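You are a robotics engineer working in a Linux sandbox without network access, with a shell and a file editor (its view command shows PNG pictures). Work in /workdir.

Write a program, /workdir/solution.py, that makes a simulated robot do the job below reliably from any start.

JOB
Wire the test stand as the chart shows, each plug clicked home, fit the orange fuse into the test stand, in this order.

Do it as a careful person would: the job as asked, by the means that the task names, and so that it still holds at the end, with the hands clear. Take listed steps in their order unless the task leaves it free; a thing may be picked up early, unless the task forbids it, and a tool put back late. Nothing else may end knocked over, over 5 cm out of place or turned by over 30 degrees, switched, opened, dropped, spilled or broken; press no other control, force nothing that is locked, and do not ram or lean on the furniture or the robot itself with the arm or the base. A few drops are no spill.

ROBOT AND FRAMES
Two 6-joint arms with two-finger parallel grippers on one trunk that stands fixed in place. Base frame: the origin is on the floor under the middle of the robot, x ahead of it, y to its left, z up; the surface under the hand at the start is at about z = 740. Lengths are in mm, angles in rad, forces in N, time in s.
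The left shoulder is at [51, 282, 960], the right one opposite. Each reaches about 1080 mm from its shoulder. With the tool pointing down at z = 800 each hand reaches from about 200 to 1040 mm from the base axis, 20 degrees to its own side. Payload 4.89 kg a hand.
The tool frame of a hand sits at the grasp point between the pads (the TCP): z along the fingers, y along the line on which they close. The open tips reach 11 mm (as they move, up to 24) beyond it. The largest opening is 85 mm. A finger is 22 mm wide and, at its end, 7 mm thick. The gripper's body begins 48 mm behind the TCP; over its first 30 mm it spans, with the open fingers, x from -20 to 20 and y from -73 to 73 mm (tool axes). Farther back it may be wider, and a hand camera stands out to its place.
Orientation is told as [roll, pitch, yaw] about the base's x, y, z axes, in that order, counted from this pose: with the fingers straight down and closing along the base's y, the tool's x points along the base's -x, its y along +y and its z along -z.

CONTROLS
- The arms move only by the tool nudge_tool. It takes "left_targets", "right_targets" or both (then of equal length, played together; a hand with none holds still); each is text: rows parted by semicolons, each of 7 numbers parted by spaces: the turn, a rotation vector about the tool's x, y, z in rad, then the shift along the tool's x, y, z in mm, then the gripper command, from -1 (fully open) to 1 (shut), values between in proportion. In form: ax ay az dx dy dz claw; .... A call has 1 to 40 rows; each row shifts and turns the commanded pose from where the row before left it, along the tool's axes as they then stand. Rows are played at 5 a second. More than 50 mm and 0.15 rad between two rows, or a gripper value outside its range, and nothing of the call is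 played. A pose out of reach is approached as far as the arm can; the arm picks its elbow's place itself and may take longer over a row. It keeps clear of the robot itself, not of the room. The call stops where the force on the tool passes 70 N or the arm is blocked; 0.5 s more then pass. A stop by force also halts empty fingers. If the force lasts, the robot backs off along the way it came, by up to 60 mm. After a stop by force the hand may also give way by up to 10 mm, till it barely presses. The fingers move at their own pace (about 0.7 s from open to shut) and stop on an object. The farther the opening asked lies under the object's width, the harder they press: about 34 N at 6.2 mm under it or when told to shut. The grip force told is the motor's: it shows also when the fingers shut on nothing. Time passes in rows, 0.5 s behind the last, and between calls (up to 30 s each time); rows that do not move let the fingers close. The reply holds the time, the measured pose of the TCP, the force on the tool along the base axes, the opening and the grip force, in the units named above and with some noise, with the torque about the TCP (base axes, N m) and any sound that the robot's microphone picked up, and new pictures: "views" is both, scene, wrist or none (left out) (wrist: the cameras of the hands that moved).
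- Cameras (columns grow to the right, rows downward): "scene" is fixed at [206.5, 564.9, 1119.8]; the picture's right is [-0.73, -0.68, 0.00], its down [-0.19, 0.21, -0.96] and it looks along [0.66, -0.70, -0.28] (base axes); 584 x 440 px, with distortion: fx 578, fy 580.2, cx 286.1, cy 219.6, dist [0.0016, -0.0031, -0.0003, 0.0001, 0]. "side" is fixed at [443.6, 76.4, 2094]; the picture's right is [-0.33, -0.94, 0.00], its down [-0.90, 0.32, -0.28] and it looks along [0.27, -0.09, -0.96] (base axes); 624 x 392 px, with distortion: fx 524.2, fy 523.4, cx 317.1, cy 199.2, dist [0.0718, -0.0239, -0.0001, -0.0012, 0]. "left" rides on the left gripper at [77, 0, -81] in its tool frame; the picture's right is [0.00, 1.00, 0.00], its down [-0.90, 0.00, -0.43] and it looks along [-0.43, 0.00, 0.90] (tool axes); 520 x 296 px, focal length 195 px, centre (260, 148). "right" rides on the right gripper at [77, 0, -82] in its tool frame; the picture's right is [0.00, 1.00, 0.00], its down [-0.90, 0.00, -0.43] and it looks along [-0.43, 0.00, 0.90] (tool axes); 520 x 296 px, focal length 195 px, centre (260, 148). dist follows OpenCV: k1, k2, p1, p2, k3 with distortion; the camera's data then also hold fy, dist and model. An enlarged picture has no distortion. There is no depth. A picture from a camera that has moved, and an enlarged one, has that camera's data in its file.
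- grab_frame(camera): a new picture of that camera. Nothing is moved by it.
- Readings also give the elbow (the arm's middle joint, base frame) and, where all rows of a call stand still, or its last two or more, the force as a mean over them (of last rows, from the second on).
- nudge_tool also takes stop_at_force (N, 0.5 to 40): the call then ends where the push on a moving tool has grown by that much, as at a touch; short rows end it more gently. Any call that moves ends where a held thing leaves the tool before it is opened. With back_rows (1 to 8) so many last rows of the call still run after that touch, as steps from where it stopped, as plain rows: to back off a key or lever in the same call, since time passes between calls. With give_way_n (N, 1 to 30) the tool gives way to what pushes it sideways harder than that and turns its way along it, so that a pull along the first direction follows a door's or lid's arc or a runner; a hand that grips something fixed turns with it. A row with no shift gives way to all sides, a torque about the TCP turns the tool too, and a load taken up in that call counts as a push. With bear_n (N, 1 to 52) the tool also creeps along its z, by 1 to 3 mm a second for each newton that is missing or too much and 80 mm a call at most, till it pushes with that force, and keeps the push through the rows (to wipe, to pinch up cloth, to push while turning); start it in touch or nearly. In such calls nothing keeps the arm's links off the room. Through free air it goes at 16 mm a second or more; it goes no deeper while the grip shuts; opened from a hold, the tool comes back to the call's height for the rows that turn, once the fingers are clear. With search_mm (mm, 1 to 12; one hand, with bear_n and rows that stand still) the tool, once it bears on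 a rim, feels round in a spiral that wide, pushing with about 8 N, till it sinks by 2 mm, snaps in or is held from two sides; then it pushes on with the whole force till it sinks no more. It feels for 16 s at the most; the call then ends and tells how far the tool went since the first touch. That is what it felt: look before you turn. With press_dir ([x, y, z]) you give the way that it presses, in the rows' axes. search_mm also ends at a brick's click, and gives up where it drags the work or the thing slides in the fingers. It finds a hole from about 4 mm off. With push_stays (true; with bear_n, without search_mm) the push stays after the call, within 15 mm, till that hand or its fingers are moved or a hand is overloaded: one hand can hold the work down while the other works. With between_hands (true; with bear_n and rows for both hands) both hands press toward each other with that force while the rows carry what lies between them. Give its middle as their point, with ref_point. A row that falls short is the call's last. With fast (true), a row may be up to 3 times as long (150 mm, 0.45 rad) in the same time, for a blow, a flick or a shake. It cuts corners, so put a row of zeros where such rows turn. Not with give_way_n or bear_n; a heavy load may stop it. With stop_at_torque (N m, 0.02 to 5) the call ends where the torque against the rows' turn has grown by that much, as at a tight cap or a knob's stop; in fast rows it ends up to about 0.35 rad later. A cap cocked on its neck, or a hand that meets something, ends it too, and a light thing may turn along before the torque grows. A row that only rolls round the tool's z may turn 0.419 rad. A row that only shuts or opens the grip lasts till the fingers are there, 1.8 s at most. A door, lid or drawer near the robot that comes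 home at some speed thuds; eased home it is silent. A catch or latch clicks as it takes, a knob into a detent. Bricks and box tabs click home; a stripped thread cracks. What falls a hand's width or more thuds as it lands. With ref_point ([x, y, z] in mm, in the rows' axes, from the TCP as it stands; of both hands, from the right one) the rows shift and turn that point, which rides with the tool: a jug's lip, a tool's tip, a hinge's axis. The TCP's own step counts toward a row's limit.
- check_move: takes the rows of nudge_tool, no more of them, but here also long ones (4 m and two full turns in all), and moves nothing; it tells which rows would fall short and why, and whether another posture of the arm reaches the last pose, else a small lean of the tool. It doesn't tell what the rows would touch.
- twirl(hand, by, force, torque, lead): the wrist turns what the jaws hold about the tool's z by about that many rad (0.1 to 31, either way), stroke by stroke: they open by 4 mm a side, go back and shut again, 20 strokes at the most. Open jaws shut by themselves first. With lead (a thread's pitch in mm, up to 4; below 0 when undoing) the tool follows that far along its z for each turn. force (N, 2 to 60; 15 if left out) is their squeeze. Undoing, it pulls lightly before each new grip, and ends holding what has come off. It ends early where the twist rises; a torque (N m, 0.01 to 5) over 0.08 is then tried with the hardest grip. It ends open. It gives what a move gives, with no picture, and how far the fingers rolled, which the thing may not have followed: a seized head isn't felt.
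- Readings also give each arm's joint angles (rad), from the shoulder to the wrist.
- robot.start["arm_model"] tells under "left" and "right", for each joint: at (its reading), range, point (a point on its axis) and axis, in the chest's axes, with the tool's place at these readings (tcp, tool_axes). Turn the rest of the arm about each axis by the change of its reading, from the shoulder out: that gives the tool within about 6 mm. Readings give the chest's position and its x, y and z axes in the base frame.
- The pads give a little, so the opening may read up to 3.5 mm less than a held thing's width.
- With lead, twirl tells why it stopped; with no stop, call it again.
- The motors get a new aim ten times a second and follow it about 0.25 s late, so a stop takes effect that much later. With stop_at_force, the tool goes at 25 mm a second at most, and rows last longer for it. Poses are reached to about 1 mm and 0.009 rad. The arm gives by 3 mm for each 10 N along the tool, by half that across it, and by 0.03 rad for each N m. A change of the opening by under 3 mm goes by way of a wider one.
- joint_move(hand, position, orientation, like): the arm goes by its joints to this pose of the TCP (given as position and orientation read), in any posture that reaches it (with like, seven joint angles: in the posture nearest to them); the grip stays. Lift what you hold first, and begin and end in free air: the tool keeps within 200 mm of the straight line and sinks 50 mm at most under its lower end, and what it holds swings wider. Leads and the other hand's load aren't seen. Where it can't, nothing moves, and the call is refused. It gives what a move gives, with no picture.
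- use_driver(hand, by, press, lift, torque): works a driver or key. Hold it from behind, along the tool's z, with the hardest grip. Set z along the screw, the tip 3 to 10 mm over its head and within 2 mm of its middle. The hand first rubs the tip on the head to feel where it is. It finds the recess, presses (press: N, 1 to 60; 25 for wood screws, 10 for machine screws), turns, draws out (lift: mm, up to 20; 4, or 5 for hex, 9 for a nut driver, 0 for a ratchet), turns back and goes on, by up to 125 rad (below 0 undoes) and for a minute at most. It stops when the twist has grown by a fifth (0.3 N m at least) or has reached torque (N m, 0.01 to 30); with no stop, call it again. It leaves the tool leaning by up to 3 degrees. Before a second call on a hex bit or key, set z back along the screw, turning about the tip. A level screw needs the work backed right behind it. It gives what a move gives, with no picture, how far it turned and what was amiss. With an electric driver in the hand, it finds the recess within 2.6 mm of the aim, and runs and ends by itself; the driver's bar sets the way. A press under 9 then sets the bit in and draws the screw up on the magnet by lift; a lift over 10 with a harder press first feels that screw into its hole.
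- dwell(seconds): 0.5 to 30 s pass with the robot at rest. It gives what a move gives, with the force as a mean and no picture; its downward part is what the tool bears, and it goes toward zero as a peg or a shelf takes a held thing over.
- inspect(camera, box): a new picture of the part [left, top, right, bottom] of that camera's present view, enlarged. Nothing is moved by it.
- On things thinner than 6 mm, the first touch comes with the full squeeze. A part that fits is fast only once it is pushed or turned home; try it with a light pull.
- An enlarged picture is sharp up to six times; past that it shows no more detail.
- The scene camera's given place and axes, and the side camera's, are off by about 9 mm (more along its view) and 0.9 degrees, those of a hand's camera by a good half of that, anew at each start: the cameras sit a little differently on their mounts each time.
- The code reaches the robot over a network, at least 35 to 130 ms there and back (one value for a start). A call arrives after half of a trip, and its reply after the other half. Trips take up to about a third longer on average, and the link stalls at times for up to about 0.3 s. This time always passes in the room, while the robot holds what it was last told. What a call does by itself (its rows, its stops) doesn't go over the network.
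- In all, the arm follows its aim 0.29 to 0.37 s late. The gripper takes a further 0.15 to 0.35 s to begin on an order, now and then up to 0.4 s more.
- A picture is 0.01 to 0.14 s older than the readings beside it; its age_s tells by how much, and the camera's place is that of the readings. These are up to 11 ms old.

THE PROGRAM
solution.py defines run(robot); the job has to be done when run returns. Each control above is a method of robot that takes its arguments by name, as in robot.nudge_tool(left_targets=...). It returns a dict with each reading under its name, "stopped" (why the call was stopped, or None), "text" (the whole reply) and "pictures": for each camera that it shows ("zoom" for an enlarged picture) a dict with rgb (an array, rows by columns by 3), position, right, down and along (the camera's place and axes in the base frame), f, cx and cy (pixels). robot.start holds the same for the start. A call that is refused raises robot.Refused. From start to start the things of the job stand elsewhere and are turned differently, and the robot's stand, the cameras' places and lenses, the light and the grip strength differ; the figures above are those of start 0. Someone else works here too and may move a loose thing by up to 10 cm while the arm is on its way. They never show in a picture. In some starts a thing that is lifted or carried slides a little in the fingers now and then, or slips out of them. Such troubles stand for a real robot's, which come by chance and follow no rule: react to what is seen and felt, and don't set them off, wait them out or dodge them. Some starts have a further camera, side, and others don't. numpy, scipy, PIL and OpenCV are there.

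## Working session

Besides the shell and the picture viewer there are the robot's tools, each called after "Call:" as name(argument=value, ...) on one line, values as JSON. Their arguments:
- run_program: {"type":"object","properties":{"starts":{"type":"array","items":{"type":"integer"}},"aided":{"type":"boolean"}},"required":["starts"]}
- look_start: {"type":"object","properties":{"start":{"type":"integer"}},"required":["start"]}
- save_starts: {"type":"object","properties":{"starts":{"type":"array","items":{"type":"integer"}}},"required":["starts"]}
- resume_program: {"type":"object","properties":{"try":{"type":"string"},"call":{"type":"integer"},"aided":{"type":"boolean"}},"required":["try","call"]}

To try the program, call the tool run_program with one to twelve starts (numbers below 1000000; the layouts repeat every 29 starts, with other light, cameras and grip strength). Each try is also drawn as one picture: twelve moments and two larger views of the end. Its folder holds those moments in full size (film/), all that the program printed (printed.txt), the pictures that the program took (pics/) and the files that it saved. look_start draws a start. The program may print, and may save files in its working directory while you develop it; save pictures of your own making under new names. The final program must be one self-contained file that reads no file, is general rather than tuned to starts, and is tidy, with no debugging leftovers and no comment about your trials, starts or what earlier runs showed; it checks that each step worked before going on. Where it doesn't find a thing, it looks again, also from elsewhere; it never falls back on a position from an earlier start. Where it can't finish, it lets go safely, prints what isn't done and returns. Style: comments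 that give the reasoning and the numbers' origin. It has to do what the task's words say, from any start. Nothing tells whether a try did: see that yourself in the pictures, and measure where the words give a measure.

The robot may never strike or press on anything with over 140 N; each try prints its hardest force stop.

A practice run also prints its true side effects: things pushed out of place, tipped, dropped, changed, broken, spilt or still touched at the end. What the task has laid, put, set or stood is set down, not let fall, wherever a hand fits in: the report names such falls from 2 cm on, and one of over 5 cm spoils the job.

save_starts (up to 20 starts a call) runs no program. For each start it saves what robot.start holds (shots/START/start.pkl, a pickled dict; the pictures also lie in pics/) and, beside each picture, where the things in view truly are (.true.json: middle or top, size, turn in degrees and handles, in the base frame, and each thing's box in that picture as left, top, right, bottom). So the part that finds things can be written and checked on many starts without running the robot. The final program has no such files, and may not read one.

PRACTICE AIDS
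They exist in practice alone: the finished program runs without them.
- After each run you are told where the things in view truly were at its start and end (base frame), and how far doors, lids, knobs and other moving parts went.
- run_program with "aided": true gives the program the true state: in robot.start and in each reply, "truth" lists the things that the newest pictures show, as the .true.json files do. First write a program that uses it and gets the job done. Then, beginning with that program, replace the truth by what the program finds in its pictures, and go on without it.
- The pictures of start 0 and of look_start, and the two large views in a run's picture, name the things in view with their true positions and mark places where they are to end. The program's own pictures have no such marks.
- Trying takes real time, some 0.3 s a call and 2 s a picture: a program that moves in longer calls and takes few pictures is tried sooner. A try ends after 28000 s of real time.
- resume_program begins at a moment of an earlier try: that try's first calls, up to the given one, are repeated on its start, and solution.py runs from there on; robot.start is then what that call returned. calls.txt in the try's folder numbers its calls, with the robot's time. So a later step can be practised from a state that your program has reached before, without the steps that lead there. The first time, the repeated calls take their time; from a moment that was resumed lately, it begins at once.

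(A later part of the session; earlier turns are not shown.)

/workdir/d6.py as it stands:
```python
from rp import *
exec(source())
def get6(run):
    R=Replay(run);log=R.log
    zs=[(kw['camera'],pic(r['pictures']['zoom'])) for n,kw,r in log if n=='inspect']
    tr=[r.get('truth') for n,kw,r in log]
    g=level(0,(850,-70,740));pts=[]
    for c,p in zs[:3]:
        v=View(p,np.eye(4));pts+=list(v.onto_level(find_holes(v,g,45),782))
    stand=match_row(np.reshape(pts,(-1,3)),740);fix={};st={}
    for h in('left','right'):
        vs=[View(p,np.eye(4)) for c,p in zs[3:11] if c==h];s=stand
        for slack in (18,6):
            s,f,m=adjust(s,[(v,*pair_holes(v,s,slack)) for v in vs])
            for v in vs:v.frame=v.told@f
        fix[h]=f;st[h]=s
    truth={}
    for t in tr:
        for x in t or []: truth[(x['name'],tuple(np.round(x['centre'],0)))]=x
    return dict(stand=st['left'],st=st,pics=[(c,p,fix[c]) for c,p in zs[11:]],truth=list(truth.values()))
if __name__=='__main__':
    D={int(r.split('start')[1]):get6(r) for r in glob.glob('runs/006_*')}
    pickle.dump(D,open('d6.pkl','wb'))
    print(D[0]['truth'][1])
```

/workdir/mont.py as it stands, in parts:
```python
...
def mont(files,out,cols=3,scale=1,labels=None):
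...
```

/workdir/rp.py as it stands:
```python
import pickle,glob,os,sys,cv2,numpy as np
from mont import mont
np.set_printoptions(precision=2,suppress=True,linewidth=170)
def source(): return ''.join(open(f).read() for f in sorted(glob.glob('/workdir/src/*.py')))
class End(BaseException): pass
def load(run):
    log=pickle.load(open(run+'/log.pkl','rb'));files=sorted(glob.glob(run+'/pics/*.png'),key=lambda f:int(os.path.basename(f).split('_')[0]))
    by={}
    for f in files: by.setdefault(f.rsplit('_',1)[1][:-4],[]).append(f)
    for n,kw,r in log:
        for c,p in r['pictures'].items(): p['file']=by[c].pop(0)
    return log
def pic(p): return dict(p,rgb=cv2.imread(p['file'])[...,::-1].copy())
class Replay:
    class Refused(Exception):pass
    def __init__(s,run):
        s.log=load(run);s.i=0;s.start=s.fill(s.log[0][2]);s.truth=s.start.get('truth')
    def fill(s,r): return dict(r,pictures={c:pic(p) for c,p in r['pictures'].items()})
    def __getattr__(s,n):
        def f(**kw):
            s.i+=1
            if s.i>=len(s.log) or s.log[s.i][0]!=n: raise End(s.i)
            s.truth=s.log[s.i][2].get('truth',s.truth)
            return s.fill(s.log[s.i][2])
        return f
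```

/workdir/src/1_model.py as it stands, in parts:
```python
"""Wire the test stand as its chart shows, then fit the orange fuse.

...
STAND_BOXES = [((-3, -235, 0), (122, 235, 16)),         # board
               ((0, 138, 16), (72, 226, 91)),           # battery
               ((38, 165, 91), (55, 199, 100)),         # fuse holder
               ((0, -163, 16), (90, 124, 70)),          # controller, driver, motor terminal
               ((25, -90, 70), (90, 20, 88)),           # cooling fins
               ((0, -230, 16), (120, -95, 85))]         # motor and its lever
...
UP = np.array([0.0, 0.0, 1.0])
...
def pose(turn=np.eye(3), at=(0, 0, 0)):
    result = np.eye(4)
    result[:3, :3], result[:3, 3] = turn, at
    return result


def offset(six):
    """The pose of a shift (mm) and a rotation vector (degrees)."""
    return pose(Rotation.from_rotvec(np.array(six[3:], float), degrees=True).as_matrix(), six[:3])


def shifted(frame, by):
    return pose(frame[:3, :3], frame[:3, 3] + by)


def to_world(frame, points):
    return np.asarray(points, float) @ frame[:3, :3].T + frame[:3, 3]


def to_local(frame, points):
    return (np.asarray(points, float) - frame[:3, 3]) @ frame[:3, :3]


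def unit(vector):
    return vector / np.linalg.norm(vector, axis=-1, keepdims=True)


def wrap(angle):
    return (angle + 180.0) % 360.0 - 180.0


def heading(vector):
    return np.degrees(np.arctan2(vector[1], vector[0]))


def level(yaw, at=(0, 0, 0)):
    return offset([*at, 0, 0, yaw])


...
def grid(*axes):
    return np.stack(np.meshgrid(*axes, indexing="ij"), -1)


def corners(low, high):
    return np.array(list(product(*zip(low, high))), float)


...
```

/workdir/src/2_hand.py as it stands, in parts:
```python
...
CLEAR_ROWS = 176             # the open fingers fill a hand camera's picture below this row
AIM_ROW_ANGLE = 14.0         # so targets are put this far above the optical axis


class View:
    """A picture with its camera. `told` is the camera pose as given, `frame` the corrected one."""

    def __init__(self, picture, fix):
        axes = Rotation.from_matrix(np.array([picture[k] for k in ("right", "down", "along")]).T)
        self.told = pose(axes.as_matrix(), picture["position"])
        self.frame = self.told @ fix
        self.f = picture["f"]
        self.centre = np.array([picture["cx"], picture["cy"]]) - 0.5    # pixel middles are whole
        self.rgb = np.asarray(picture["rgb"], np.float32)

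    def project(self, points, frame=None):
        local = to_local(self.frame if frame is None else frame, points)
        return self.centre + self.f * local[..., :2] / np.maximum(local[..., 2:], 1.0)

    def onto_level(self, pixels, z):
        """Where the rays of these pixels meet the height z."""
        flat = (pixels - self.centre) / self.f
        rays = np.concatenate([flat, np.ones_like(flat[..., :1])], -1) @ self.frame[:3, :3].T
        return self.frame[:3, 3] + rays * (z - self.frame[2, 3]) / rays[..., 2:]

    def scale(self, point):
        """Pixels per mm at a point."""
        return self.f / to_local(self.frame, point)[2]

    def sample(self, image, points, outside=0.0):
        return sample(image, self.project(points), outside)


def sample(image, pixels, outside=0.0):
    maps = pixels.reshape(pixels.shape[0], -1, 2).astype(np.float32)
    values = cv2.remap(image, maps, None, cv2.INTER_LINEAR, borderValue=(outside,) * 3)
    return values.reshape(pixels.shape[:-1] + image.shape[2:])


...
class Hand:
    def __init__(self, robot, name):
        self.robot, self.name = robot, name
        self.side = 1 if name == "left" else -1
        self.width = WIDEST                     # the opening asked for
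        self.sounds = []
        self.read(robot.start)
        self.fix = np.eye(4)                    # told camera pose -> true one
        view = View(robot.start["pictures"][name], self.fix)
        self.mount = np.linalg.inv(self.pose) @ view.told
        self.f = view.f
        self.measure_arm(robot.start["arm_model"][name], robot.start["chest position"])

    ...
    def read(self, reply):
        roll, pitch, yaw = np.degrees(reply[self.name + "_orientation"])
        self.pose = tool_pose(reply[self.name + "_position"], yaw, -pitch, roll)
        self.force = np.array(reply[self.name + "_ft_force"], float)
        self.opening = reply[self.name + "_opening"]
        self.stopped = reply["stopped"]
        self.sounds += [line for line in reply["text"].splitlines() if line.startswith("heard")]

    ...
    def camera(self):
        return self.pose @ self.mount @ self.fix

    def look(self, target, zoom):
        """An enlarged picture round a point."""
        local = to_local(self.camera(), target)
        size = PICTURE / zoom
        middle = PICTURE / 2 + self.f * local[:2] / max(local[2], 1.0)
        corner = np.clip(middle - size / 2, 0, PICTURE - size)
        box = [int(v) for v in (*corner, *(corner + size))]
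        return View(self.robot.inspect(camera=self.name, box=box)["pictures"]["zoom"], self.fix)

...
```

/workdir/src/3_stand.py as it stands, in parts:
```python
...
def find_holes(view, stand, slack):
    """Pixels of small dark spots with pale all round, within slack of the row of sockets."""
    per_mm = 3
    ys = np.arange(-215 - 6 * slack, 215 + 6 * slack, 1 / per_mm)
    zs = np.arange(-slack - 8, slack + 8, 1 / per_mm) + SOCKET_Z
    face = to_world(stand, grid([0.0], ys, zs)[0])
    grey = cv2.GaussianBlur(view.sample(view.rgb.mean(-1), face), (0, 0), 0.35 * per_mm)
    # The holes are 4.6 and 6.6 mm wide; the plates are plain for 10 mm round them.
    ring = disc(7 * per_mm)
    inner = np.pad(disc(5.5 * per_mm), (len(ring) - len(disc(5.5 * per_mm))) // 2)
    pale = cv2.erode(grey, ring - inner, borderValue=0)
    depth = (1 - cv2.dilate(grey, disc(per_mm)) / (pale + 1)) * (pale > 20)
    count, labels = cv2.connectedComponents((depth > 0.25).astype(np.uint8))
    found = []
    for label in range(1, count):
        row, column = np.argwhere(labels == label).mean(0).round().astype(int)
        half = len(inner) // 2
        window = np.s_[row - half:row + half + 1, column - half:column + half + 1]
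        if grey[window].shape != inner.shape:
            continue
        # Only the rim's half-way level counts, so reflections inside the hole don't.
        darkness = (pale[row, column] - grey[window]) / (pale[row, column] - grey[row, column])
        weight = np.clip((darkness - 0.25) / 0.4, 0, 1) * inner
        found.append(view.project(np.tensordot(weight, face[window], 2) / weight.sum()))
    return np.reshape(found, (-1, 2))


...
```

View /workdir/v/hs.png

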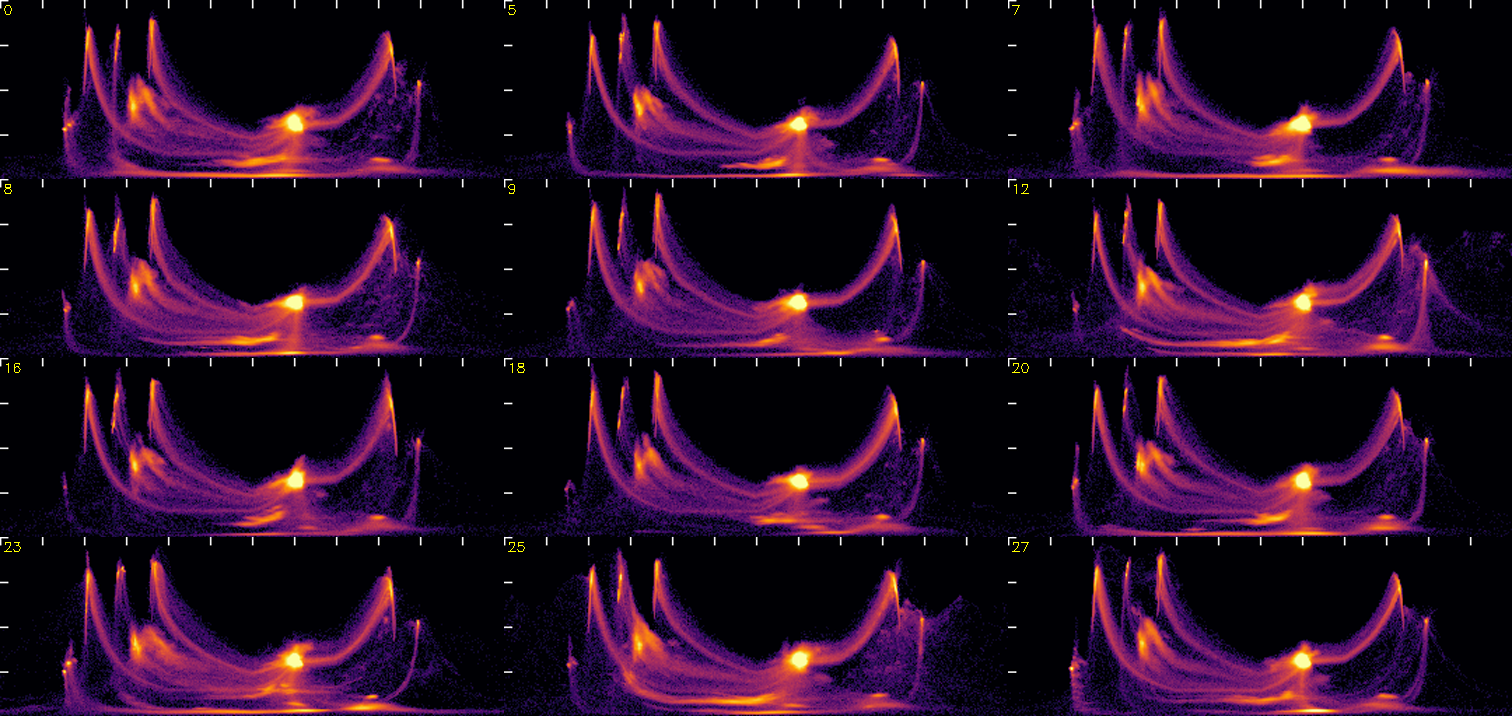

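```bash
cd /workdir && python3 - <<'E'
s=open('src/2_hand.py').read()
old=s[s.index('class View:'):s.index('    def project(')]
new='''TABLE_GREEN = np.array([0.69, 1.0, 0.85])       # the table's colour under white light
# Hue, its tolerance, and the saturation half-way between the table's and the thing's own.
COLOURS = {"red": (2, 12, 0.55), "orange": (23, 9, 0.58), "yellow": (52, 12, 0.55),
           "blue": (215, 15, 0.55), "pink": (345, 12, 0.22), "table": (150, 35, 0.17)}


def white_balance(rgb):
    """Channel gains that take out a camera's colour cast, from a picture with much table."""
    red, green, blue = np.moveaxis(np.asarray(rgb, float), -1, 0)
    table = (green > 1.05 * red) & (green > 0.95 * blue) & (green > 25)
    return TABLE_GREEN / np.median(rgb[table] / green[table, None], axis=0)


class View:
    """A picture with its camera. `told` is the camera pose as given, `frame` the corrected one."""

    def __init__(self, picture, fix=np.eye(4), gains=1.0):
        axes = Rotation.from_matrix(np.array([picture[k] for k in ("right", "down", "along")]).T)
        self.told = pose(axes.as_matrix(), picture["position"])
        self.frame = self.told @ fix
        self.f = picture["f"]
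        self.centre = np.array([picture["cx"], picture["cy"]]) - 0.5    # pixel middles are whole
        self.rgb = (picture["rgb"] * gains).astype(np.float32)
        self.grey = self.rgb.mean(-1)

    def share(self, colour):
        """For each pixel, from 0 to 1, how surely it has this colour, in light or shade."""
        smooth = cv2.GaussianBlur(self.rgb, (0, 0), 0.8)
        hue, saturation, value = cv2.split(cv2.cvtColor(smooth, cv2.COLOR_RGB2HSV))
        saturation *= value / (value + 3)           # near black, colour is only grain
        middle, tolerance, least = COLOURS[colour]
        return (np.clip(0.5 + (tolerance - np.abs(wrap(hue - middle))) / 6, 0, 1)
                * np.clip(0.5 + 2.5 * (saturation / least - 1), 0, 1))

'''
s=s.replace(old,new)
s=s.replace('''view = View(robot.start["pictures"][name], self.fix)''','''self.gains = white_balance(robot.start["pictures"][name]["rgb"])
        view = View(robot.start["pictures"][name])''')
s=s.replace('''        return View(self.robot.inspect(camera=self.name, box=box)["pictures"]["zoom"], self.fix)''','''        reply = self.robot.inspect(camera=self.name, box=box)
        return View(reply["pictures"]["zoom"], self.fix, self.gains)''')
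s=s.replace('''so targets are put this far above the optical axis


TABLE''','''so targets are put this far above the optical axis
TABLE''')
open('src/2_hand.py','w').write(s)
s=open('src/3_stand.py').read()
s=s.replace("view.sample(view.rgb.mean(-1), face)","view.sample(view.grey, face)")
open('src/3_stand.py','w').write(s)
E
cat > src/4_things.py <<'E'
# ---- Finding plugs and the fuse ----------------------------------------------------------------
def ring(x, radius):
    turn = np.linspace(0, 2 * np.pi, 24, endpoint=False)
    return np.stack([np.full_like(turn, x), radius * np.cos(turn), radius * np.sin(turn)], -1)


def patch(x, y, z=0.0):
    """Points 1 mm apart that fill a level rectangle."""
    return grid(np.arange(x[0], x[1] + 0.1), np.arange(y[0], y[1] + 0.1), [z]).reshape(-1, 3)


def mean_at(views, images, frame, points):
    return np.mean([view.sample(image, to_world(frame, points))
                    for view, image in zip(views, images)])


class Plug:
    """Its frame: origin in the middle of the coloured barrel, x toward the pin."""
    radius, half_length, boot_end = 6.5, 13.0, -25.0
    rest_height = radius
    width = 2 * radius                          # between the pads
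    shape = np.vstack([ring(half_length, radius), ring(-half_length, radius), ring(-17, 4)])
    inside = patch((-11, 11), (-5, 5))
    outside = [patch((16, 20), (-5, 5)), patch((-22, -16), (-6, 6)),
               patch((-11, 11), (9, 11)), patch((-11, 11), (-11, -9))]

    def __init__(self, colour, socket=None):
        self.colour, self.socket = colour, socket
        self.name = f"{colour} plug"
        self.pin = 14.0 if colour == "blue" else 10.0
        self.nose = self.half_length + self.pin

    def forwardness(self, views, frame):
        """Above 0 if this is the right way round: a black boot, then the cable, follow behind."""
        shares, greys = [view.share(self.colour) for view in views], [view.grey for view in views]
        cable = max(mean_at(views, shares, frame, patch((-34, -28), (y, y))) for y in range(-3, 4))
        boot = mean_at(views, greys, frame, patch((-23, -19), (-1, 1)))
        return cable - boot / mean_at(views, greys, frame, self.inside)


class Fuse:
    """Its frame: origin in the middle of the orange body, x toward the blades, y across both."""
    colour, name = "orange", "orange fuse"
    half_length, rest_height, width, nose = 11.0, 4.5, 29.0, 18.0
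    shape = np.vstack([corners((-11, -14.5, -4.5), (11, 14.5, 4.5)),
                       corners((-11, -15, -5), (-7.5, 15, 5))])
    inside = patch((-9, 9), (-13, 13))
    outside = [patch((14, 17), (-13, 13)), patch((-17, -14), (-13, 13)),
               patch((-9, 9), (18, 21)), patch((-9, 9), (-21, -18))]

    def forwardness(self, views, frame):
        """How much the two blades stand out against what lies beside and beyond them."""
        total = 0.0
        for view, side in product(views, (-1, 1)):
            def colour(x, y):
                points = to_world(frame, patch(x, y) * (1, side, 1))
                return np.log(np.median(view.sample(view.rgb, points), 0) + 5)
            blade = colour((14, 16), (6, 10))
            total += min(np.linalg.norm(blade - other)
                         for other in (colour((14, 16), (14, 16)), colour((21, 23), (6, 10))))
        return total


def masked_share(view, colour, solids):
    """The colour's share, but 0 on the outlines of known solids, each given by its corners."""
    share = view.share(colour)
    for solid in solids:
        if to_local(view.frame, solid)[:, 2].min() > 1:
            cv2.fillConvexPoly(share, cv2.convexHull(view.project(solid).astype(np.int32)), 0)
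    return share


def template(thing, yaw, reach=30):
    """Weights that sum to 1 on the thing and are below 0 round it, for a map of 1 mm cells."""
    weights = np.zeros((2 * reach + 1,) * 2, np.float32)
    for points, weight in [(thing.inside, 1.0)] + [(part, -0.25) for part in thing.outside]:
        cells = np.round(to_world(level(yaw), points)[:, :2]).astype(int) + reach
        np.add.at(weights, tuple(cells.T), weight / len(points))
    return weights


def detect(thing, views, solids, middle, reach, heights):
    """Rough poses of such things, best first, where all views agree on a patch of their colour."""
    shares = [masked_share(view, thing.colour, solids) for view in views]
    cells = grid(*(np.arange(m - r, m + r) for m, r in zip(middle, reach)), heights)
    agreed = np.min([view.sample(share, cells) for view, share in zip(views, shares)], axis=0)
    yaws = np.arange(0, 360, 10)
    best, best_yaw = np.zeros_like(agreed), np.zeros_like(agreed)
    for yaw in yaws:
        score = cv2.filter2D(agreed, -1, template(thing, yaw), borderType=cv2.BORDER_CONSTANT)
        best_yaw[score.reshape(best.shape) > best] = yaw
        best = np.maximum(best, score.reshape(best.shape))
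    found = []
    while best.max() > 0.55:            # cables that lie side by side score up to 0.45
        peak = np.unravel_index(best.argmax(), best.shape)
        frame = level(best_yaw[peak], cells[peak])
        found.append(right_way_round(thing, views, frame))
        local = to_local(frame, cells)
        best[(np.abs(local[..., 0]) < 24) & (np.abs(local[..., 1]) < 0.85 * thing.width)] = 0
    return found


def right_way_round(thing, views, frame):
    return max(frame, frame @ level(180), key=lambda way: thing.forwardness(views, way))


def outline(view, shape, frame):
    """Points of a convex shape about 1 mm apart on its outline, and the outward normals there."""
    pixels = view.project(to_world(frame, shape))
    hull = cv2.convexHull(pixels.astype(np.float32), returnPoints=False).ravel()
    points, normals = [], []
    for a, b in zip(hull, np.roll(hull, -1)):
        along = pixels[b] - pixels[a]
        count = int(np.linalg.norm(along) / view.scale(frame[:3, 3]) + 0.7)
        for share in (np.arange(count) + 0.5) / max(count, 1):
            points.append(shape[a] + share * (shape[b] - shape[a]))
            normals.append(unit(np.array([along[1], -along[0]])))
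    return np.array(points), np.array(normals)


def find_edges(view, share, shape, frame, reach):
    """Where the colour ends near the shape's outline: (points, normals, pixels), and their part."""
    points, normals = outline(view, shape, frame)
    pixels, scale = view.project(to_world(frame, points)), view.scale(frame[:3, 3])
    steps = np.arange(-reach - 1, reach + 1.01, 0.2)
    profile = sample(share, pixels[:, None] + normals[:, None] * steps[:, None] * scale, np.nan)
    drop = np.nan_to_num(profile[:, :-10] - profile[:, 10:])    # over 2 mm, round steps[5:-5]
    middle = (drop - 0.1 * np.abs(steps[5:-5])).argmax(1)
    window = np.take_along_axis(profile, middle[:, None] + np.arange(11), 1)
    height = window[:, 0] - window[:, -1]
    seen = height > 0.5
    filled = (window[seen] - window[seen, -1:]) / height[seen, None]
    at = steps[middle[seen]] + 0.2 * (filled.sum(1) - 0.5)
    edges = pixels[seen] + normals[seen] * at[:, None] * scale
    return (points[seen], normals[seen], edges), seen.mean()


def fit(thing, views, frame, spread):
    """The pose whose outline lies on the colour's edges, and the part of the outline that does.

    spread tells how far the first guess may be off: three shifts and three turns in its own axes.
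    """
    shares = [view.share(thing.colour) for view in views]
    spread, x = np.r_[spread, 0.4], np.zeros(7)     # the last: blur swells or shrinks an outline
    for reach in (4.0, 3.0, 2.0, 1.2, 1.2):
        edges, parts = zip(*(find_edges(view, share, thing.shape, frame @ offset(x[:6]), reach)
                             for view, share in zip(views, shares)))

        def misses(x):
            moved = frame @ offset(x[:6])
            return np.concatenate([
                ((view.project(to_world(moved, points)) - pixels) * normals).sum(1)
                / view.scale(frame[:3, 3]) + x[6]
                for view, (points, normals, pixels) in zip(views, edges)])

        # Neighbouring edge points err together, so each counts as good to 0.6 mm only.
        x = least_squares(lambda x: np.r_[misses(x) / 0.6, x / spread], x, loss="soft_l1",
                          f_scale=0.5, x_scale=spread).x
    good = np.abs(misses(x)) < 0.6
    return frame @ offset(x[:6]), np.mean(parts) * good.sum() / max(len(good), 1)


def obstacles(views, solids, middle, table):
    """Points round a place that all views show as filled: cables, plugs, fuse, fuse board."""
    across = np.arange(-75, 76, 1.5)
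    cells = grid(across + middle[0], across + middle[1], table + np.arange(2, 60, 2.0))
    height = cells[..., 2] - table
    pixels = [view.project(cells) for view in views]

    def agreed(images, outside):
        return np.min([sample(image, at, outside) for image, at in zip(images, pixels)], 0) > 0.4

    # Things of no clear colour are low: pins, boots and the 7 mm fuse board with its holder.
    filled = agreed([1 - view.share("table") for view in views], 0.0) & (height < 8)
    filled |= agreed([view.share("pink") for view in views], 0.0) & (height < 18)
    for colour in ("red", "orange", "yellow", "blue"):
        filled |= agreed([masked_share(view, colour, solids) for view in views], 0.0)
    return cells[filled]


E
cat > t5.py <<'E'
from d6 import *
import time
D=pickle.load(open('d6.pkl','rb'))
def solids(st): return [to_world(st,corners(*b)) for b in STAND_BOXES]
def draw(v,thing,fr,half=70):
    im=np.clip(v.rgb[...,::-1]*1.3,0,255).astype(np.uint8);k=3
    c=v.project(fr[:3,3]);M=np.float32([[k,0,-k*(c[0]-half)],[0,k,-k*(c[1]-half*.7)]])
    im=cv2.warpAffine(im,M,(2*half*k,int(1.4*half*k)),flags=cv2.INTER_CUBIC)
    P,n=outline(v,thing.shape,fr)
    for p in v.project(to_world(fr,np.vstack([P,[[thing.nose,0,0]]]))): cv2.circle(im,tuple((M[:,:2]@p+M[:,2]).round().astype(int)),1,(255,255,255),-1)
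    return im
if __name__=='__main__':
  ims=[];lab=[]
  for k in sorted(D):
    d=D[k];R=Replay(f'runs/006_start{k}');G={c:white_balance(R.start['pictures'][c]['rgb']) for c in('left','right')}
    V=[View(p,f,G[c]) for c,p,f in d['pics']];st=d['stand'];S=solids(st);tb=st[2,3]
    things=[Plug('red'),Plug('blue'),Plug('yellow'),Fuse()]
    out=''
    for j,th in enumerate(things):
        T=[t for t in d['truth'] if t['name'].startswith(th.colour) and 'lead' not in t['name']]
        def err(fr):
            c=to_world(fr,[(th.nose+(-25 if j<3 else -11))/2,0,0]);return min((c-t['centre'] for t in T),key=np.linalg.norm)
        t0=time.time();n=[]
        for v in V[:4]:
            mid=v.onto_level(np.array([260.,148.]),tb)
            for fr in detect(th,[v],S,mid,(160,270),[tb+th.rest_height]): n.append((round(np.linalg.norm(err(fr))),round(heading(fr[:3,0]))))
        t1=time.time()
        vs=V[4+3*j:7+3*j];mid=vs[0].onto_level(np.array([260.,148.]),tb+6)
        F=detect(th,vs,S,mid,(60,60),tb+th.rest_height+np.array([0,5,10,16,24,33]))
        if not F: print(k,th.name,'NONE');continue
        f0=min(F,key=lambda f:np.linalg.norm(f[:2,3]-mid[:2]));t2=time.time()
        fr,q=fit(th,vs,f0,(4,4,5,.01 if j<3 else 12,12,10));t3=time.time()
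        print(k,th.name,n,'| z0',round(f0[2,3]-tb,1),'z',round(fr[2,3]-tb,1),'ypr',Rotation.from_matrix(fr[:3,:3]).as_euler('ZYX',True).round(1),'q',round(q,2),'err',err(fr).round(1),'fw',round(th.forwardness(vs,fr),2),round(th.forwardness(vs,fr@level(180)),2),np.round([t1-t0,t2-t1,t3-t2],1))
        if j==3 or j==k%3: ims.append(draw(vs[0],th,fr,55));lab.append(str(k))
  mont(ims,'v/fit.png',6,1,lab)
E
python3 t5.py
```

```text
0 red plug [(2, 70), (3, 70), (3, 70), (2, 70)] | z0 6.5 z 7.0 ypr [72.1  1.2  0. ] q 0.94 err [-0.6 -0.7  1. ] fw 0.52 -1.05 [2.1 0.4 0.1]
0 blue plug [(4, 100), (9, -100), (2, 100), (1, 100)] | z0 11.5 z 6.9 ypr [102.4   0.8   0. ] q 0.94 err [-0.2  0.1  0.9] fw 0.57 -1.37 [2.2 0.4 0.1]
0 yellow plug [(2, 110), (1, 110), (2, 110), (3, 110), (3, 110), (3, 110)] | z0 6.5 z 6.7 ypr [107.4   1.6  -0. ] q 0.9 err [ 0.  -1.3  0.7] fw 0.73 -1.01 [2.3 0.4 0.1]
0 orange fuse [(9, -100)] | z0 14.5 z 13.7 ypr [-96.6  -4.4  -0.7] q 0.78 err [-1.1  1.1  0.9] fw 4.71 1.62 [2.3 0.3 0.1]
5 red plug [(1, 70), (1, 70), (3, 70), (2, 70)] | z0 6.5 z 6.8 ypr [66.6  0.7 -0. ] q 0.91 err [ 0.7 -1.   0.5] fw 0.5 -1.09 [2.1 0.4 0.1]
5 blue plug [(3, 50), (3, 50)] | z0 6.5 z 7.2 ypr [54.4  0.4 -0. ] q 0.87 err [-0.1 -1.4  0.9] fw 0.52 -1.07 [2.1 0.5 0.1]
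5 yellow plug [(1, 100), (1, 100), (2, 100), (3, 90), (5, 90), (5, 90)] | z0 6.5 z 6.8 ypr [96.7  2.7 -0.1] q 0.84 err [0.7 0.4 0.5] fw 0.68 -0.88 [2.4 0.6 0.2]
5 orange fuse [(1, -30)] | z0 9.5 z 5.3 ypr [-34.2  -1.1  -0.2] q 0.81 err [ 0.7 -1.   0.1] fw 4.12 1.66 [2.3 0.4 0.1]
7 red plug [(1, 50), (1, 50), (4, 50), (3, 50)] | z0 6.5 z 7.1 ypr [53.7 -0.5 -0. ] q 0.91 err [0.2 0.  1.1] fw 0.51 -1.05 [2.2 0.4 0.1]
7 blue plug [(2, 70), (4, 70), (5, 70)] | z0 6.5 z 6.6 ypr [65.9  2.8 -0.1] q 0.77 err [-1.2 -1.   0.6] fw 0.54 -1.12 [2.1 0.4 0.1]
7 yellow plug [(2, 120), (2, 120), (3, 120), (3, 120), (4, 120)] | z0 6.5 z 6.9 ypr [118.    1.1  -0. ] q 0.92 err [ 0.4 -0.7  0.9] fw 0.74 -1.09 [2.2 0.4 0.1]
7 orange fuse [(10, -20)] | z0 14.5 z 13.0 ypr [155.7  -0.7   0.1] q 0.76 err [-7.7  2.3  0.1] fw 2.21 2.61 [2.1 0.3 0.2]
8 red plug [(1, 90), (1, 90), (3, 90), (4, 90)] | z0 6.5 z 6.8 ypr [93.4  0.9  0. ] q 0.91 err [-0.3  0.2  0.8] fw 0.54 -1.22 [2.1 0.4 0.1]
8 blue plug [(3, 90), (3, 90)] | z0 11.5 z 6.8 ypr [89.9  2.4 -0. ] q 0.83 err [ 0.1 -1.5  0.8] fw -0.83 -1.13 [2.  0.4 0.2]
8 yellow plug [(1, 80), (1, 80), (2, 80), (3, 80), (1, 80), (4, 80)] | z0 6.5 z 6.4 ypr [80.4  1.6  0. ] q 0.92 err [-0.4  0.   0.4] fw 0.69 -0.85 [2.1 0.4 0.1]
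8 orange fuse [(5, -60)] | z0 9.5 z 10.1 ypr [-63.5  -4.   14.1] q 0.84 err [-0.  -1.   1.4] fw 8.28 2.53 [1.9 0.4 0.1]
9 red plug [(3, 110), (2, 110), (2, 120), (3, 110)] | z0 6.5 z 7.2 ypr [114.2   0.7   0. ] q 0.93 err [-1.8  0.3  1.1] fw 0.57 -1.45 [2.2 0.4 0.1]
9 blue plug [(1, 120), (1, 120)] | z0 11.5 z 7.1 ypr [118.7   4.   -0. ] q 0.93 err [-0.7  0.1 -0.1] fw 0.57 -1.4 [2.2 0.4 0.1]
9 yellow plug [(1, 90), (2, 90), (4, 80), (3, 80), (6, 110)] | z0 6.5 z 6.6 ypr [82.7  2.6  0.1] q 0.92 err [-0.2 -0.9  0.5] fw 0.68 -0.84 [2.5 0.4 0.1]
9 orange fuse [(2, 170)] | z0 4.5 z 5.1 ypr [169.5  -0.5   1.3] q 0.79 err [-0.5  0.9 -0.1] fw 7.71 1.5 [2.2 0.4 0.1]
12 red plug [(1, 80), (1, 120), (2, 80), (4, 120), (5, 80)] | z0 11.5 z 7.8 ypr [-94.4  14.9  -0.6] q 0.82 err [ 0.2 -0.6  2.1] fw -1.43 0.47 [2.3 0.4 0.1]
12 blue plug [(10, -110), (3, 100), (3, 100)] | z0 11.5 z 7.3 ypr [98.1 -0.8  0. ] q 0.95 err [ 1.2 -0.2  1.4] fw 0.56 -1.29 [2.1 0.4 0.1]
12 yellow plug [(1, 70), (2, 70), (3, 70), (1, 70), (3, 70), (4, 70)] | z0 6.5 z 6.5 ypr [69.   1.5 -0. ] q 0.91 err [-0.2  0.9  0.6] fw 0.67 -0.74 [2.3 0.5 0.1]
12 orange fuse [(2, 90)] | z0 9.5 z 6.0 ypr [93.3  1.4  1.7] q 0.79 err [0.7 0.2 1. ] fw 4.36 0.46 [2.  0.4 0.1]
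16 red plug [(2, 90), (3, 90), (1, 90), (1, 90)] | z0 6.5 z 6.5 ypr [86.4  1.4 -0. ] q 0.9 err [-0.9  0.2  1.1] fw 0.52 -1.13 [2.2 0.5 0.2]
16 blue plug [(2, 130), (2, 130)] | z0 6.5 z 5.7 ypr [128.6   2.9  -0. ] q 0.89 err [-1.1  0.8  0.3] fw 0.57 -1.48 [2.1 0.6 0.2]
16 yellow plug [(3, 90), (3, 90), (4, 90), (4, 90)] | z0 6.5 z 6.1 ypr [91.7  2.   0. ] q 0.89 err [-0.  -1.1  0.7] fw 0.72 -0.94 [2.7 0.6 0.2]
16 orange fuse [(1, 170)] | z0 4.5 z 4.8 ypr [173.    0.5   2.8] q 0.82 err [-0.4  0.3  0.4] fw 8.2 0.72 [2.  0.3 0.1]
18 red plug [(1, 70), (1, 60), (2, 80), (3, 70), (5, 70), (4, 70)] | z0 11.5 z 7.5 ypr [75.   2.2  0.1] q 0.83 err [ 0.4 -0.7  1.4] fw 0.48 -1.04 [2.2 0.4 0.1]
18 blue plug [(3, 110), (4, 110)] | z0 11.5 z 7.5 ypr [105.4   1.2  -0. ] q 0.92 err [ 1.  -1.4  1.3] fw 0.56 -1.47 [2.  0.4 0.1]
18 yellow plug [(1, 60), (1, 60), (3, 60), (2, 60), (5, 60), (6, 60)] | z0 6.5 z 6.0 ypr [62.1  1.7  0. ] q 0.87 err [-0.8  0.  -0. ] fw 0.68 -0.73 [2.1 0.5 0.2]
18 orange fuse [(2, 120)] | z0 9.5 z 6.2 ypr [116.3   6.1   2. ] q 0.83 err [ 0.7 -1.1  0.7] fw 5.76 0.86 [2.2 0.3 0.1]
20 red plug [(3, 60), (3, 60), (3, 60), (3, 60)] | z0 11.5 z 8.3 ypr [56.2  0.3 -0. ] q 0.93 err [-0.7 -1.3  1.4] fw 0.5 -1.02 [2.2 0.4 0.1]
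20 blue plug [(3, 70), (3, 70)] | z0 11.5 z 7.2 ypr [66.8  1.  -0. ] q 0.88 err [-2.3  0.3  0.3] fw 0.54 -1.1 [2.  0.4 0.1]
20 yellow plug [(1, 90), (2, 90), (4, 90), (4, 90)] | z0 11.5 z 7.6 ypr [89.5  2.1 -0. ] q 0.91 err [ 0.1 -1.2  0.7] fw 0.72 -0.9 [2.3 0.4 0.1]
20 orange fuse [] | z0 4.5 z 6.1 ypr [-177.2   -0.5    1.4] q 0.7 err [-1.2  0.5  0.2] fw 5.29 1.77 [2.1 0.4 0.2]
23 red plug [(1, 110), (2, 110), (1, 110), (2, 110), (4, 100), (5, 110)] | z0 11.5 z 8.2 ypr [104.3   0.   -0. ] q 0.92 err [0.7 0.1 0.8] fw 0.52 -1.17 [2.6 0.4 0.1]
23 blue plug [(3, 100), (3, 100)] | z0 6.5 z 6.9 ypr [103.1  -0.2  -0. ] q 0.93 err [ 0.4 -0.7  0.6] fw 0.55 -1.13 [2.  0.4 0.2]
23 yellow plug [(1, 130), (1, 130), (1, 120), (1, 130), (2, 130), (2, 130)] | z0 6.5 z 7.4 ypr [125.3   0.9   0. ] q 0.91 err [-1.   0.   1.1] fw 0.7 -0.78 [2.2 0.4 0.1]
23 orange fuse [(7, -130)] | z0 9.5 z 10.2 ypr [-123.3    1.3  -22.6] q 0.74 err [ 0.3 -0.4 -0.3] fw 2.91 0.9 [2.1 0.4 0.2]
25 red plug [(1, 110), (1, 110), (1, 110), (1, 110), (1, 120), (4, 110)] | z0 6.5 z 6.9 ypr [104.1   0.3  -0. ] q 0.89 err [0.6 1.3 1.3] fw 0.54 -1.24 [2.2 0.4 0.1]
25 blue plug [(2, 90), (2, 90)] | z0 6.5 z 6.7 ypr [85.4  2.6 -0.1] q 0.9 err [0.4 0.4 1.1] fw 0.55 -1.25 [2.2 0.5 0.1]
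25 yellow plug NONE
25 orange fuse [(3, -130), (0, -130)] | z0 4.5 z 5.9 ypr [-129.1    5.5    2.4] q 0.73 err [1.  1.9 0.9] fw 9.2 1.67 [2.4 0.4 0.2]
27 red plug [(2, 100), (3, 90), (3, 90), (3, 90), (4, 90), (5, 90)] | z0 6.5 z 7.0 ypr [94.4  1.6  0.1] q 0.93 err [0.2 0.6 0.7] fw 0.53 -1.24 [3.2 0.6 0.2]
27 blue plug [(1, 90), (2, 100), (3, 90), (3, 90)] | z0 6.5 z 6.5 ypr [93.2  1.5  0. ] q 0.91 err [1.3 0.  0.1] fw 0.54 -1.39 [2.8 0.5 0.2]
27 yellow plug [(1, 90), (1, 80), (2, 80), (2, 80)] | z0 6.5 z 7.0 ypr [82.6  2.   0. ] q 0.91 err [0.2 1.1 0.6] fw 0.7 -0.81 [2.6 0.4 0.2]
27 orange fuse [(5, 110)] | z0 9.5 z 8.5 ypr [103.6  23.    2.5] q 0.85 err [ 1.4  0.4 -0.3] fw 1.34 0.68 [2.1 0.4 0.2]
```

View /workdir/v/fit.png

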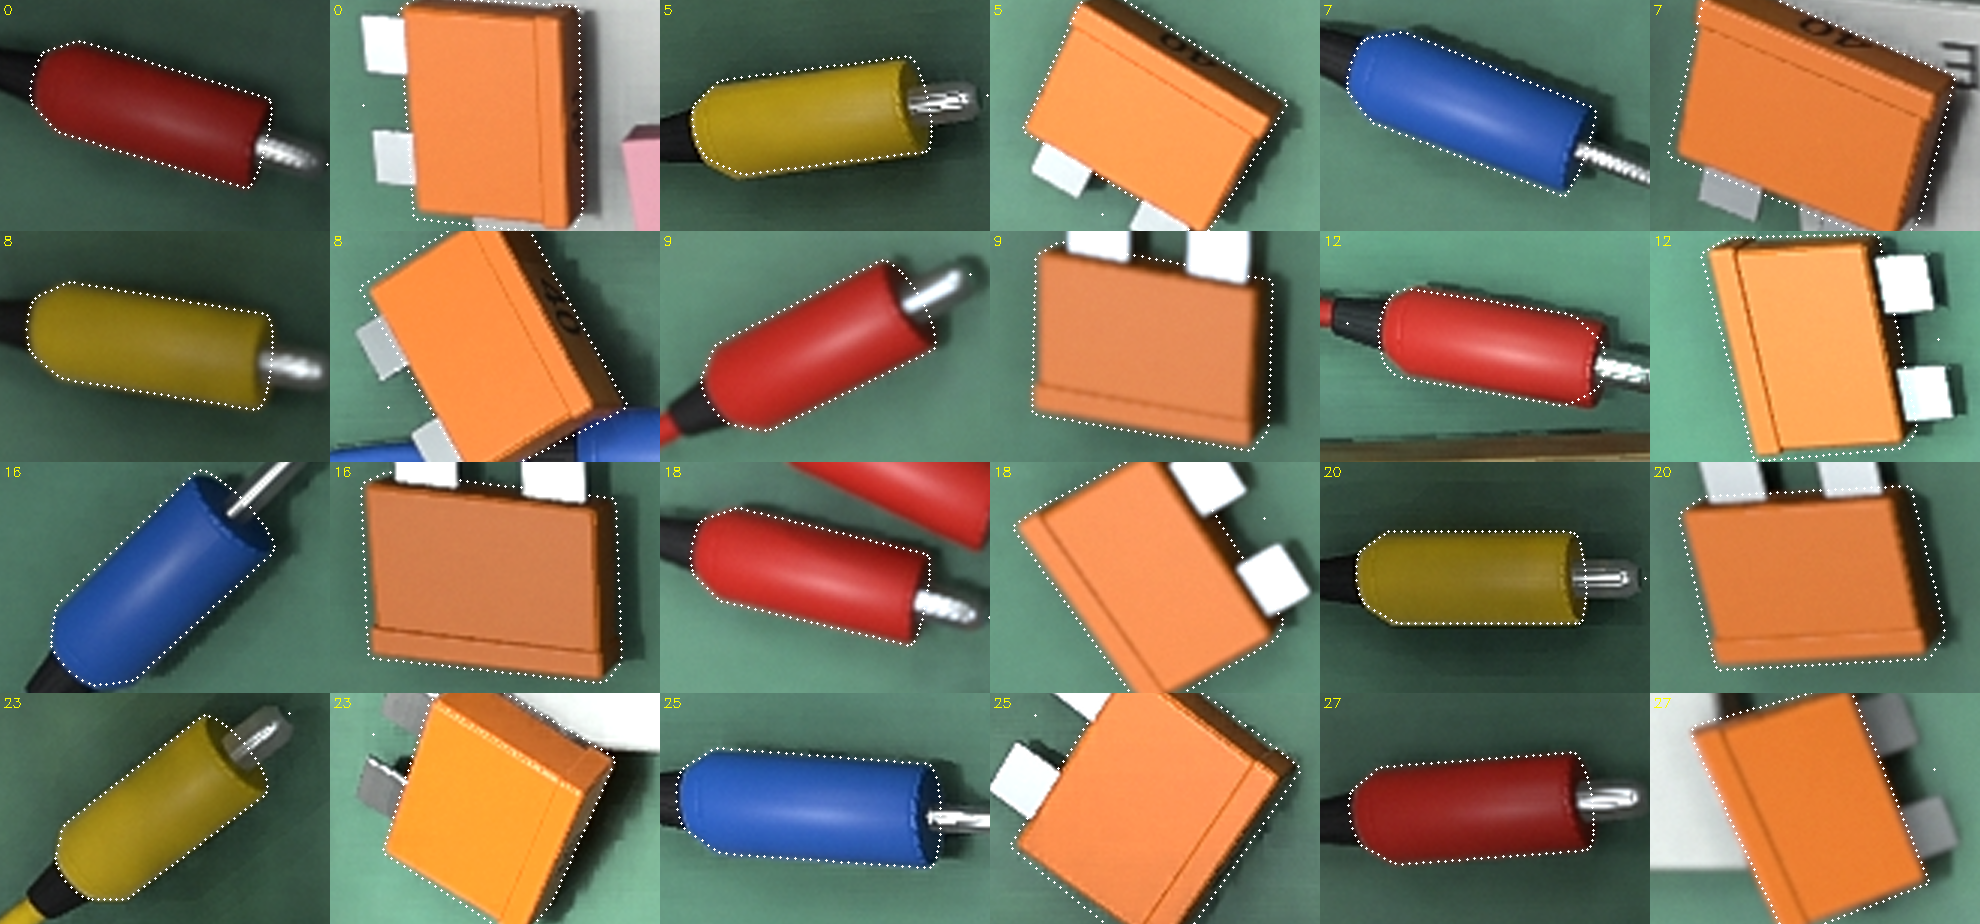

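```bash
cd /workdir && cat > t6.py <<'E'
from t5 import *
cases={'p':[],'f':[]}
for k in sorted(D):
    d=D[k];R=Replay(f'runs/006_start{k}');G={c:white_balance(R.start['pictures'][c]['rgb']) for c in('left','right')}
    V=[View(p,f,G[c]) for c,p,f in d['pics']];st=d['stand'];S=solids(st);tb=st[2,3]
    if k==25: mont([np.clip(v.rgb[...,::-1],0,255).astype(np.uint8) for v in V[10:13]],'v/m.png',3,1)
    for j,th in enumerate([Plug('red'),Plug('blue'),Plug('yellow'),Fuse()]):
        vs=V[4+3*j:7+3*j];mid=vs[0].onto_level(np.array([260.,148.]),tb+6)
        F=detect(th,vs,S,mid,(60,60),tb+th.rest_height+np.array([0.]))
        if not F or (j==3 and k not in(5,9,12,16,18,20,25)) or (j<3 and k%2): continue
        f0=min(F,key=lambda f:np.linalg.norm(f[:2,3]-mid[:2]))
        fr,q=fit(th,vs,f0,(4,4,5,.01 if j<3 else 12,12,10));fr=right_way_round(th,vs,fr)
        cases['f' if j==3 else 'p'].append((th,vs,fr,tb,[v.share(th.colour) for v in vs]))
def pshape(p): return np.vstack([ring(p[0],p[1]),ring(-p[0],p[1]),ring(-p[0]-p[2],p[3])])
def fshape(p): return np.vstack([corners((-p[0],-p[1],-p[2]),(p[0],p[1],p[2])),corners((-p[0],-p[1]-.5,-p[2]-.5),(-p[0]+3.5,p[1]+.5,p[2]+.5))])
for key,sh,p in(('p',pshape,np.array([13,6.5,4,4.])),('f',fshape,np.array([11,14.5,4.5]))):
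    C=cases[key]
    for it in range(4):
        rows=[];rhs=[];info=[]
        for n,(th,vs,fr,tb,SH) in enumerate(C):
            th.shape=sh(p);fr,q=fit(th,vs,fr,(4,4,5,.01 if key=='p' else 12,12,10));C[n]=(th,vs,fr,tb,SH)
            info.append((fr[2,3]-tb,*Rotation.from_matrix(fr[:3,:3]).as_euler('ZYX',True)[1:],q))
            A=[];b=[]
            for v,s in zip(vs,SH):
                (P,N,E),_=find_edges(v,s,th.shape,fr,1.2)
                def sup(shape,f): # support-function residual
                    px=v.project(to_world(f,shape));return ((px@N.T).max(0)-(E*N).sum(1))/v.scale(fr[:3,3])
                r=sup(th.shape,fr);J=[(sup(sh(p+.01*e),fr)-r)/.01 for e in np.eye(len(p))]+[(sup(th.shape,fr@offset(.01*e))-r)/.01 for e in np.eye(6)]
                w=1/np.sqrt(1+(r/.3)**2);A.append(np.array(J).T*w[:,None]);b.append(-r*w)
            A=np.vstack(A);b=np.concatenate(b);Q=A[:,len(p):];Pj=Q@np.linalg.pinv(Q,1e-3)
            rows.append(A[:,:len(p)]-Pj@A[:,:len(p)]);rhs.append(b-Pj@b)
        p=p+np.linalg.lstsq(np.vstack(rows),np.concatenate(rhs))[0]
        print(key,p,np.mean(info,0),np.std(info,0))
E
python3 t6.py
```

```text
p [13.05  6.35  3.72  4.18] [ 6.95  1.06 -0.    0.9 ] [0.73 1.71 0.04 0.03]
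p [13.1   6.29  3.53  4.21] [ 6.95  0.7  -0.    0.9 ] [0.73 1.81 0.04 0.03]
p [13.13  6.27  3.43  4.19] [ 6.95  0.59 -0.    0.9 ] [0.73 1.83 0.04 0.03]
p [13.14  6.27  3.39  4.16] [ 6.96  0.58 -0.    0.9 ] [0.73 1.82 0.04 0.03]
f [10.56 14.    3.39] [5.63 1.65 1.62 0.78] [0.51 2.78 0.91 0.04]
f [10.49 13.97  3.18] [ 6.03 -0.47  0.27  0.84] [0.46 3.03 0.95 0.04]
f [10.47 13.97  3.03] [ 6.07 -0.45  0.    0.84] [0.45 2.72 0.94 0.04]
f [10.49 13.98  2.94] [ 6.1  -0.4  -0.53  0.85] [0.45 2.48 1.14 0.04]
```

View /workdir/v/m.png

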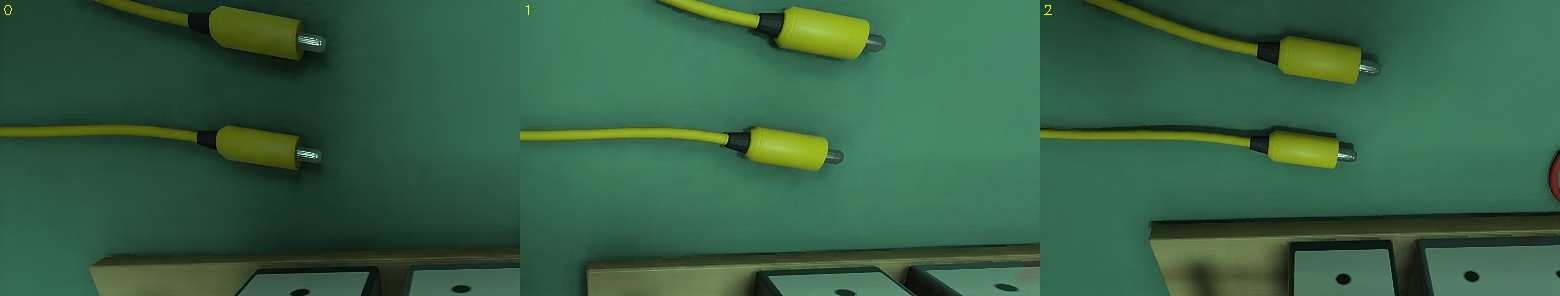

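```bash
cd /workdir && python3 - <<'E'
s=open('src/2_hand.py').read()
s=s.replace("table = (green > 1.05 * red) & (green > 0.95 * blue) & (green > 25)","table = (red + blue < 1.7 * green) & (green > 25)       # the table has 1.54, any grey 2")
open('src/2_hand.py','w').write(s)
import pickle
D=pickle.load(open('d6.pkl','rb'))
print([t for t in D[9]['truth'] if 'fuse' in t['name']])
E
python3 t6.py; python3 - <<'E'
from t5 import *
for i in range(29):
    s=pickle.load(open(f'/workdir/shots/{i}/start.pkl','rb'))
    print(i,[white_balance(np.asarray(s['pictures'][c]['rgb'])) for c in('left','right')],end=' | ' if i%3<2 else '\n')
ims=[]
for k in (9,16,12):
    d=D[k];R=Replay(f'runs/006_start{k}');G={c:white_balance(R.start['pictures'][c]['rgb']) for c in('left','right')}
    V=[View(p,f,G[c]) for c,p,f in d['pics']];st=d['stand'];tb=st[2,3];th=Fuse();vs=V[13:16];mid=vs[0].onto_level(np.array([260.,148.]),tb+6)
    f0=detect(th,vs,solids(st),mid,(60,60),[tb+5])[0];f0=shifted(f0,UP*(tb+4.75-f0[2,3]))
    fr,q=fit(th,vs,f0,(4,4,.01,.01,.01,10));fr=right_way_round(th,vs,fr)
    for v in vs: ims.append(draw(v,th,fr,70))
mont(ims,'v/m.png',3,1.2)
E
```

```text
[{'name': 'orange fuse', 'centre': [709.0, 289.0, 745.0], 'size': [30.0, 10.0, 29.0], 'yaw': 80.0, 'tilt': 88, 'foot_top_z': [739.0, 750.0]}, {'name': 'fuse board', 'centre': [877.0, 224.0, 750.0], 'size': [90.0, 80.0, 17.0], 'yaw': -86.0, 'tilt': 3, 'foot_top_z': [740.0, 761.0]}]
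p [13.05  6.35  3.72  4.18] [ 6.94  1.07 -0.    0.9 ] [0.73 1.71 0.04 0.03]
p [13.1   6.3   3.53  4.21] [ 6.94  0.7  -0.    0.9 ] [0.74 1.81 0.04 0.03]
p [13.13  6.28  3.43  4.19] [ 6.94  0.59 -0.    0.9 ] [0.74 1.84 0.04 0.03]
p [13.14  6.27  3.39  4.16] [ 6.95  0.58 -0.    0.9 ] [0.74 1.84 0.04 0.03]
f [10.62 14.05  3.47] [5.56 1.87 1.6  0.77] [0.48 2.69 0.92 0.04]
f [10.54 14.    3.29] [5.91 0.03 0.34 0.83] [0.51 3.01 0.96 0.04]
f [10.51 13.99  3.13] [ 5.98 -0.22  0.12  0.83] [0.46 2.71 0.99 0.03]
f [10.51 13.99  3.01] [ 6.01 -0.19 -0.06  0.84] [0.45 2.43 0.98 0.03]
0 [array([0.99, 1.  , 0.97]), array([0.97, 1.  , 1.01])] | 1 [array([0.91, 1.  , 1.01]), array([0.98, 1.  , 0.98])] | 2 [array([0.93, 1.  , 1.11]), array([0.97, 1.  , 1.06])]
3 [array([0.94, 1.  , 1.06]), array([0.97, 1.  , 1.03])] | 4 [array([0.95, 1.  , 1.06]), array([0.98, 1.  , 1.01])] | 5 [array([0.98, 1.  , 0.98]), array([0.98, 1.  , 1.02])]
6 [array([0.97, 1.  , 1.01]), array([0.94, 1.  , 1.09])] | 7 [array([0.97, 1.  , 1.02]), array([0.84, 1.  , 1.12])] | 8 [array([0.98, 1.  , 0.94]), array([0.94, 1.  , 1.04])]
9 [array([0.9 , 1.  , 1.08]), array([0.91, 1.  , 1.1 ])] | 10 [array([0.93, 1.  , 1.06]), array([0.9, 1. , 1.1])] | 11 [array([0.94, 1.  , 1.07]), array([0.96, 1.  , 1.03])]
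12 [array([1.02, 1.  , 0.96]), array([1.03, 1.  , 0.97])] | 13 [array([0.94, 1.  , 1.03]), array([0.98, 1.  , 1.  ])] | 14 [array([0.94, 1.  , 1.06]), array([0.97, 1.  , 1.04])]
15 [array([1.  , 1.  , 1.07]), array([0.95, 1.  , 1.07])] | 16 [array([1.04, 1.  , 0.97]), array([0.96, 1.  , 1.03])] | 17 [array([0.99, 1.  , 0.99]), array([1.01, 1.  , 0.98])]
18 [array([0.95, 1.  , 1.07]), array([0.92, 1.  , 1.08])] | 19 [array([0.97, 1.  , 1.03]), array([1.06, 1.  , 0.99])] | 20 [array([1.01, 1.  , 1.01]), array([1.  , 1.  , 1.02])]
21 [array([1.01, 1.  , 0.98]), array([0.98, 1.  , 0.99])] | 22 [array([1.01, 1.  , 1.04]), array([1.01, 1.  , 1.03])] | 23 [array([0.96, 1.  , 1.02]), array([0.96, 1.  , 1.03])]
24 [array([0.9 , 1.  , 1.11]), array([0.98, 1.  , 1.05])] | 25 [array([1.  , 1.  , 0.99]), array([1.05, 1.  , 0.94])] | 26 [array([0.98, 1.  , 0.99]), array([0.97, 1.  , 1.06])]
27 [array([0.95, 1.  , 1.02]), array([0.96, 1.  , 1.05])] | 28 [array([1.03, 1.  , 0.96]), array([0.95, 1.  , 1.  ])] | 
```

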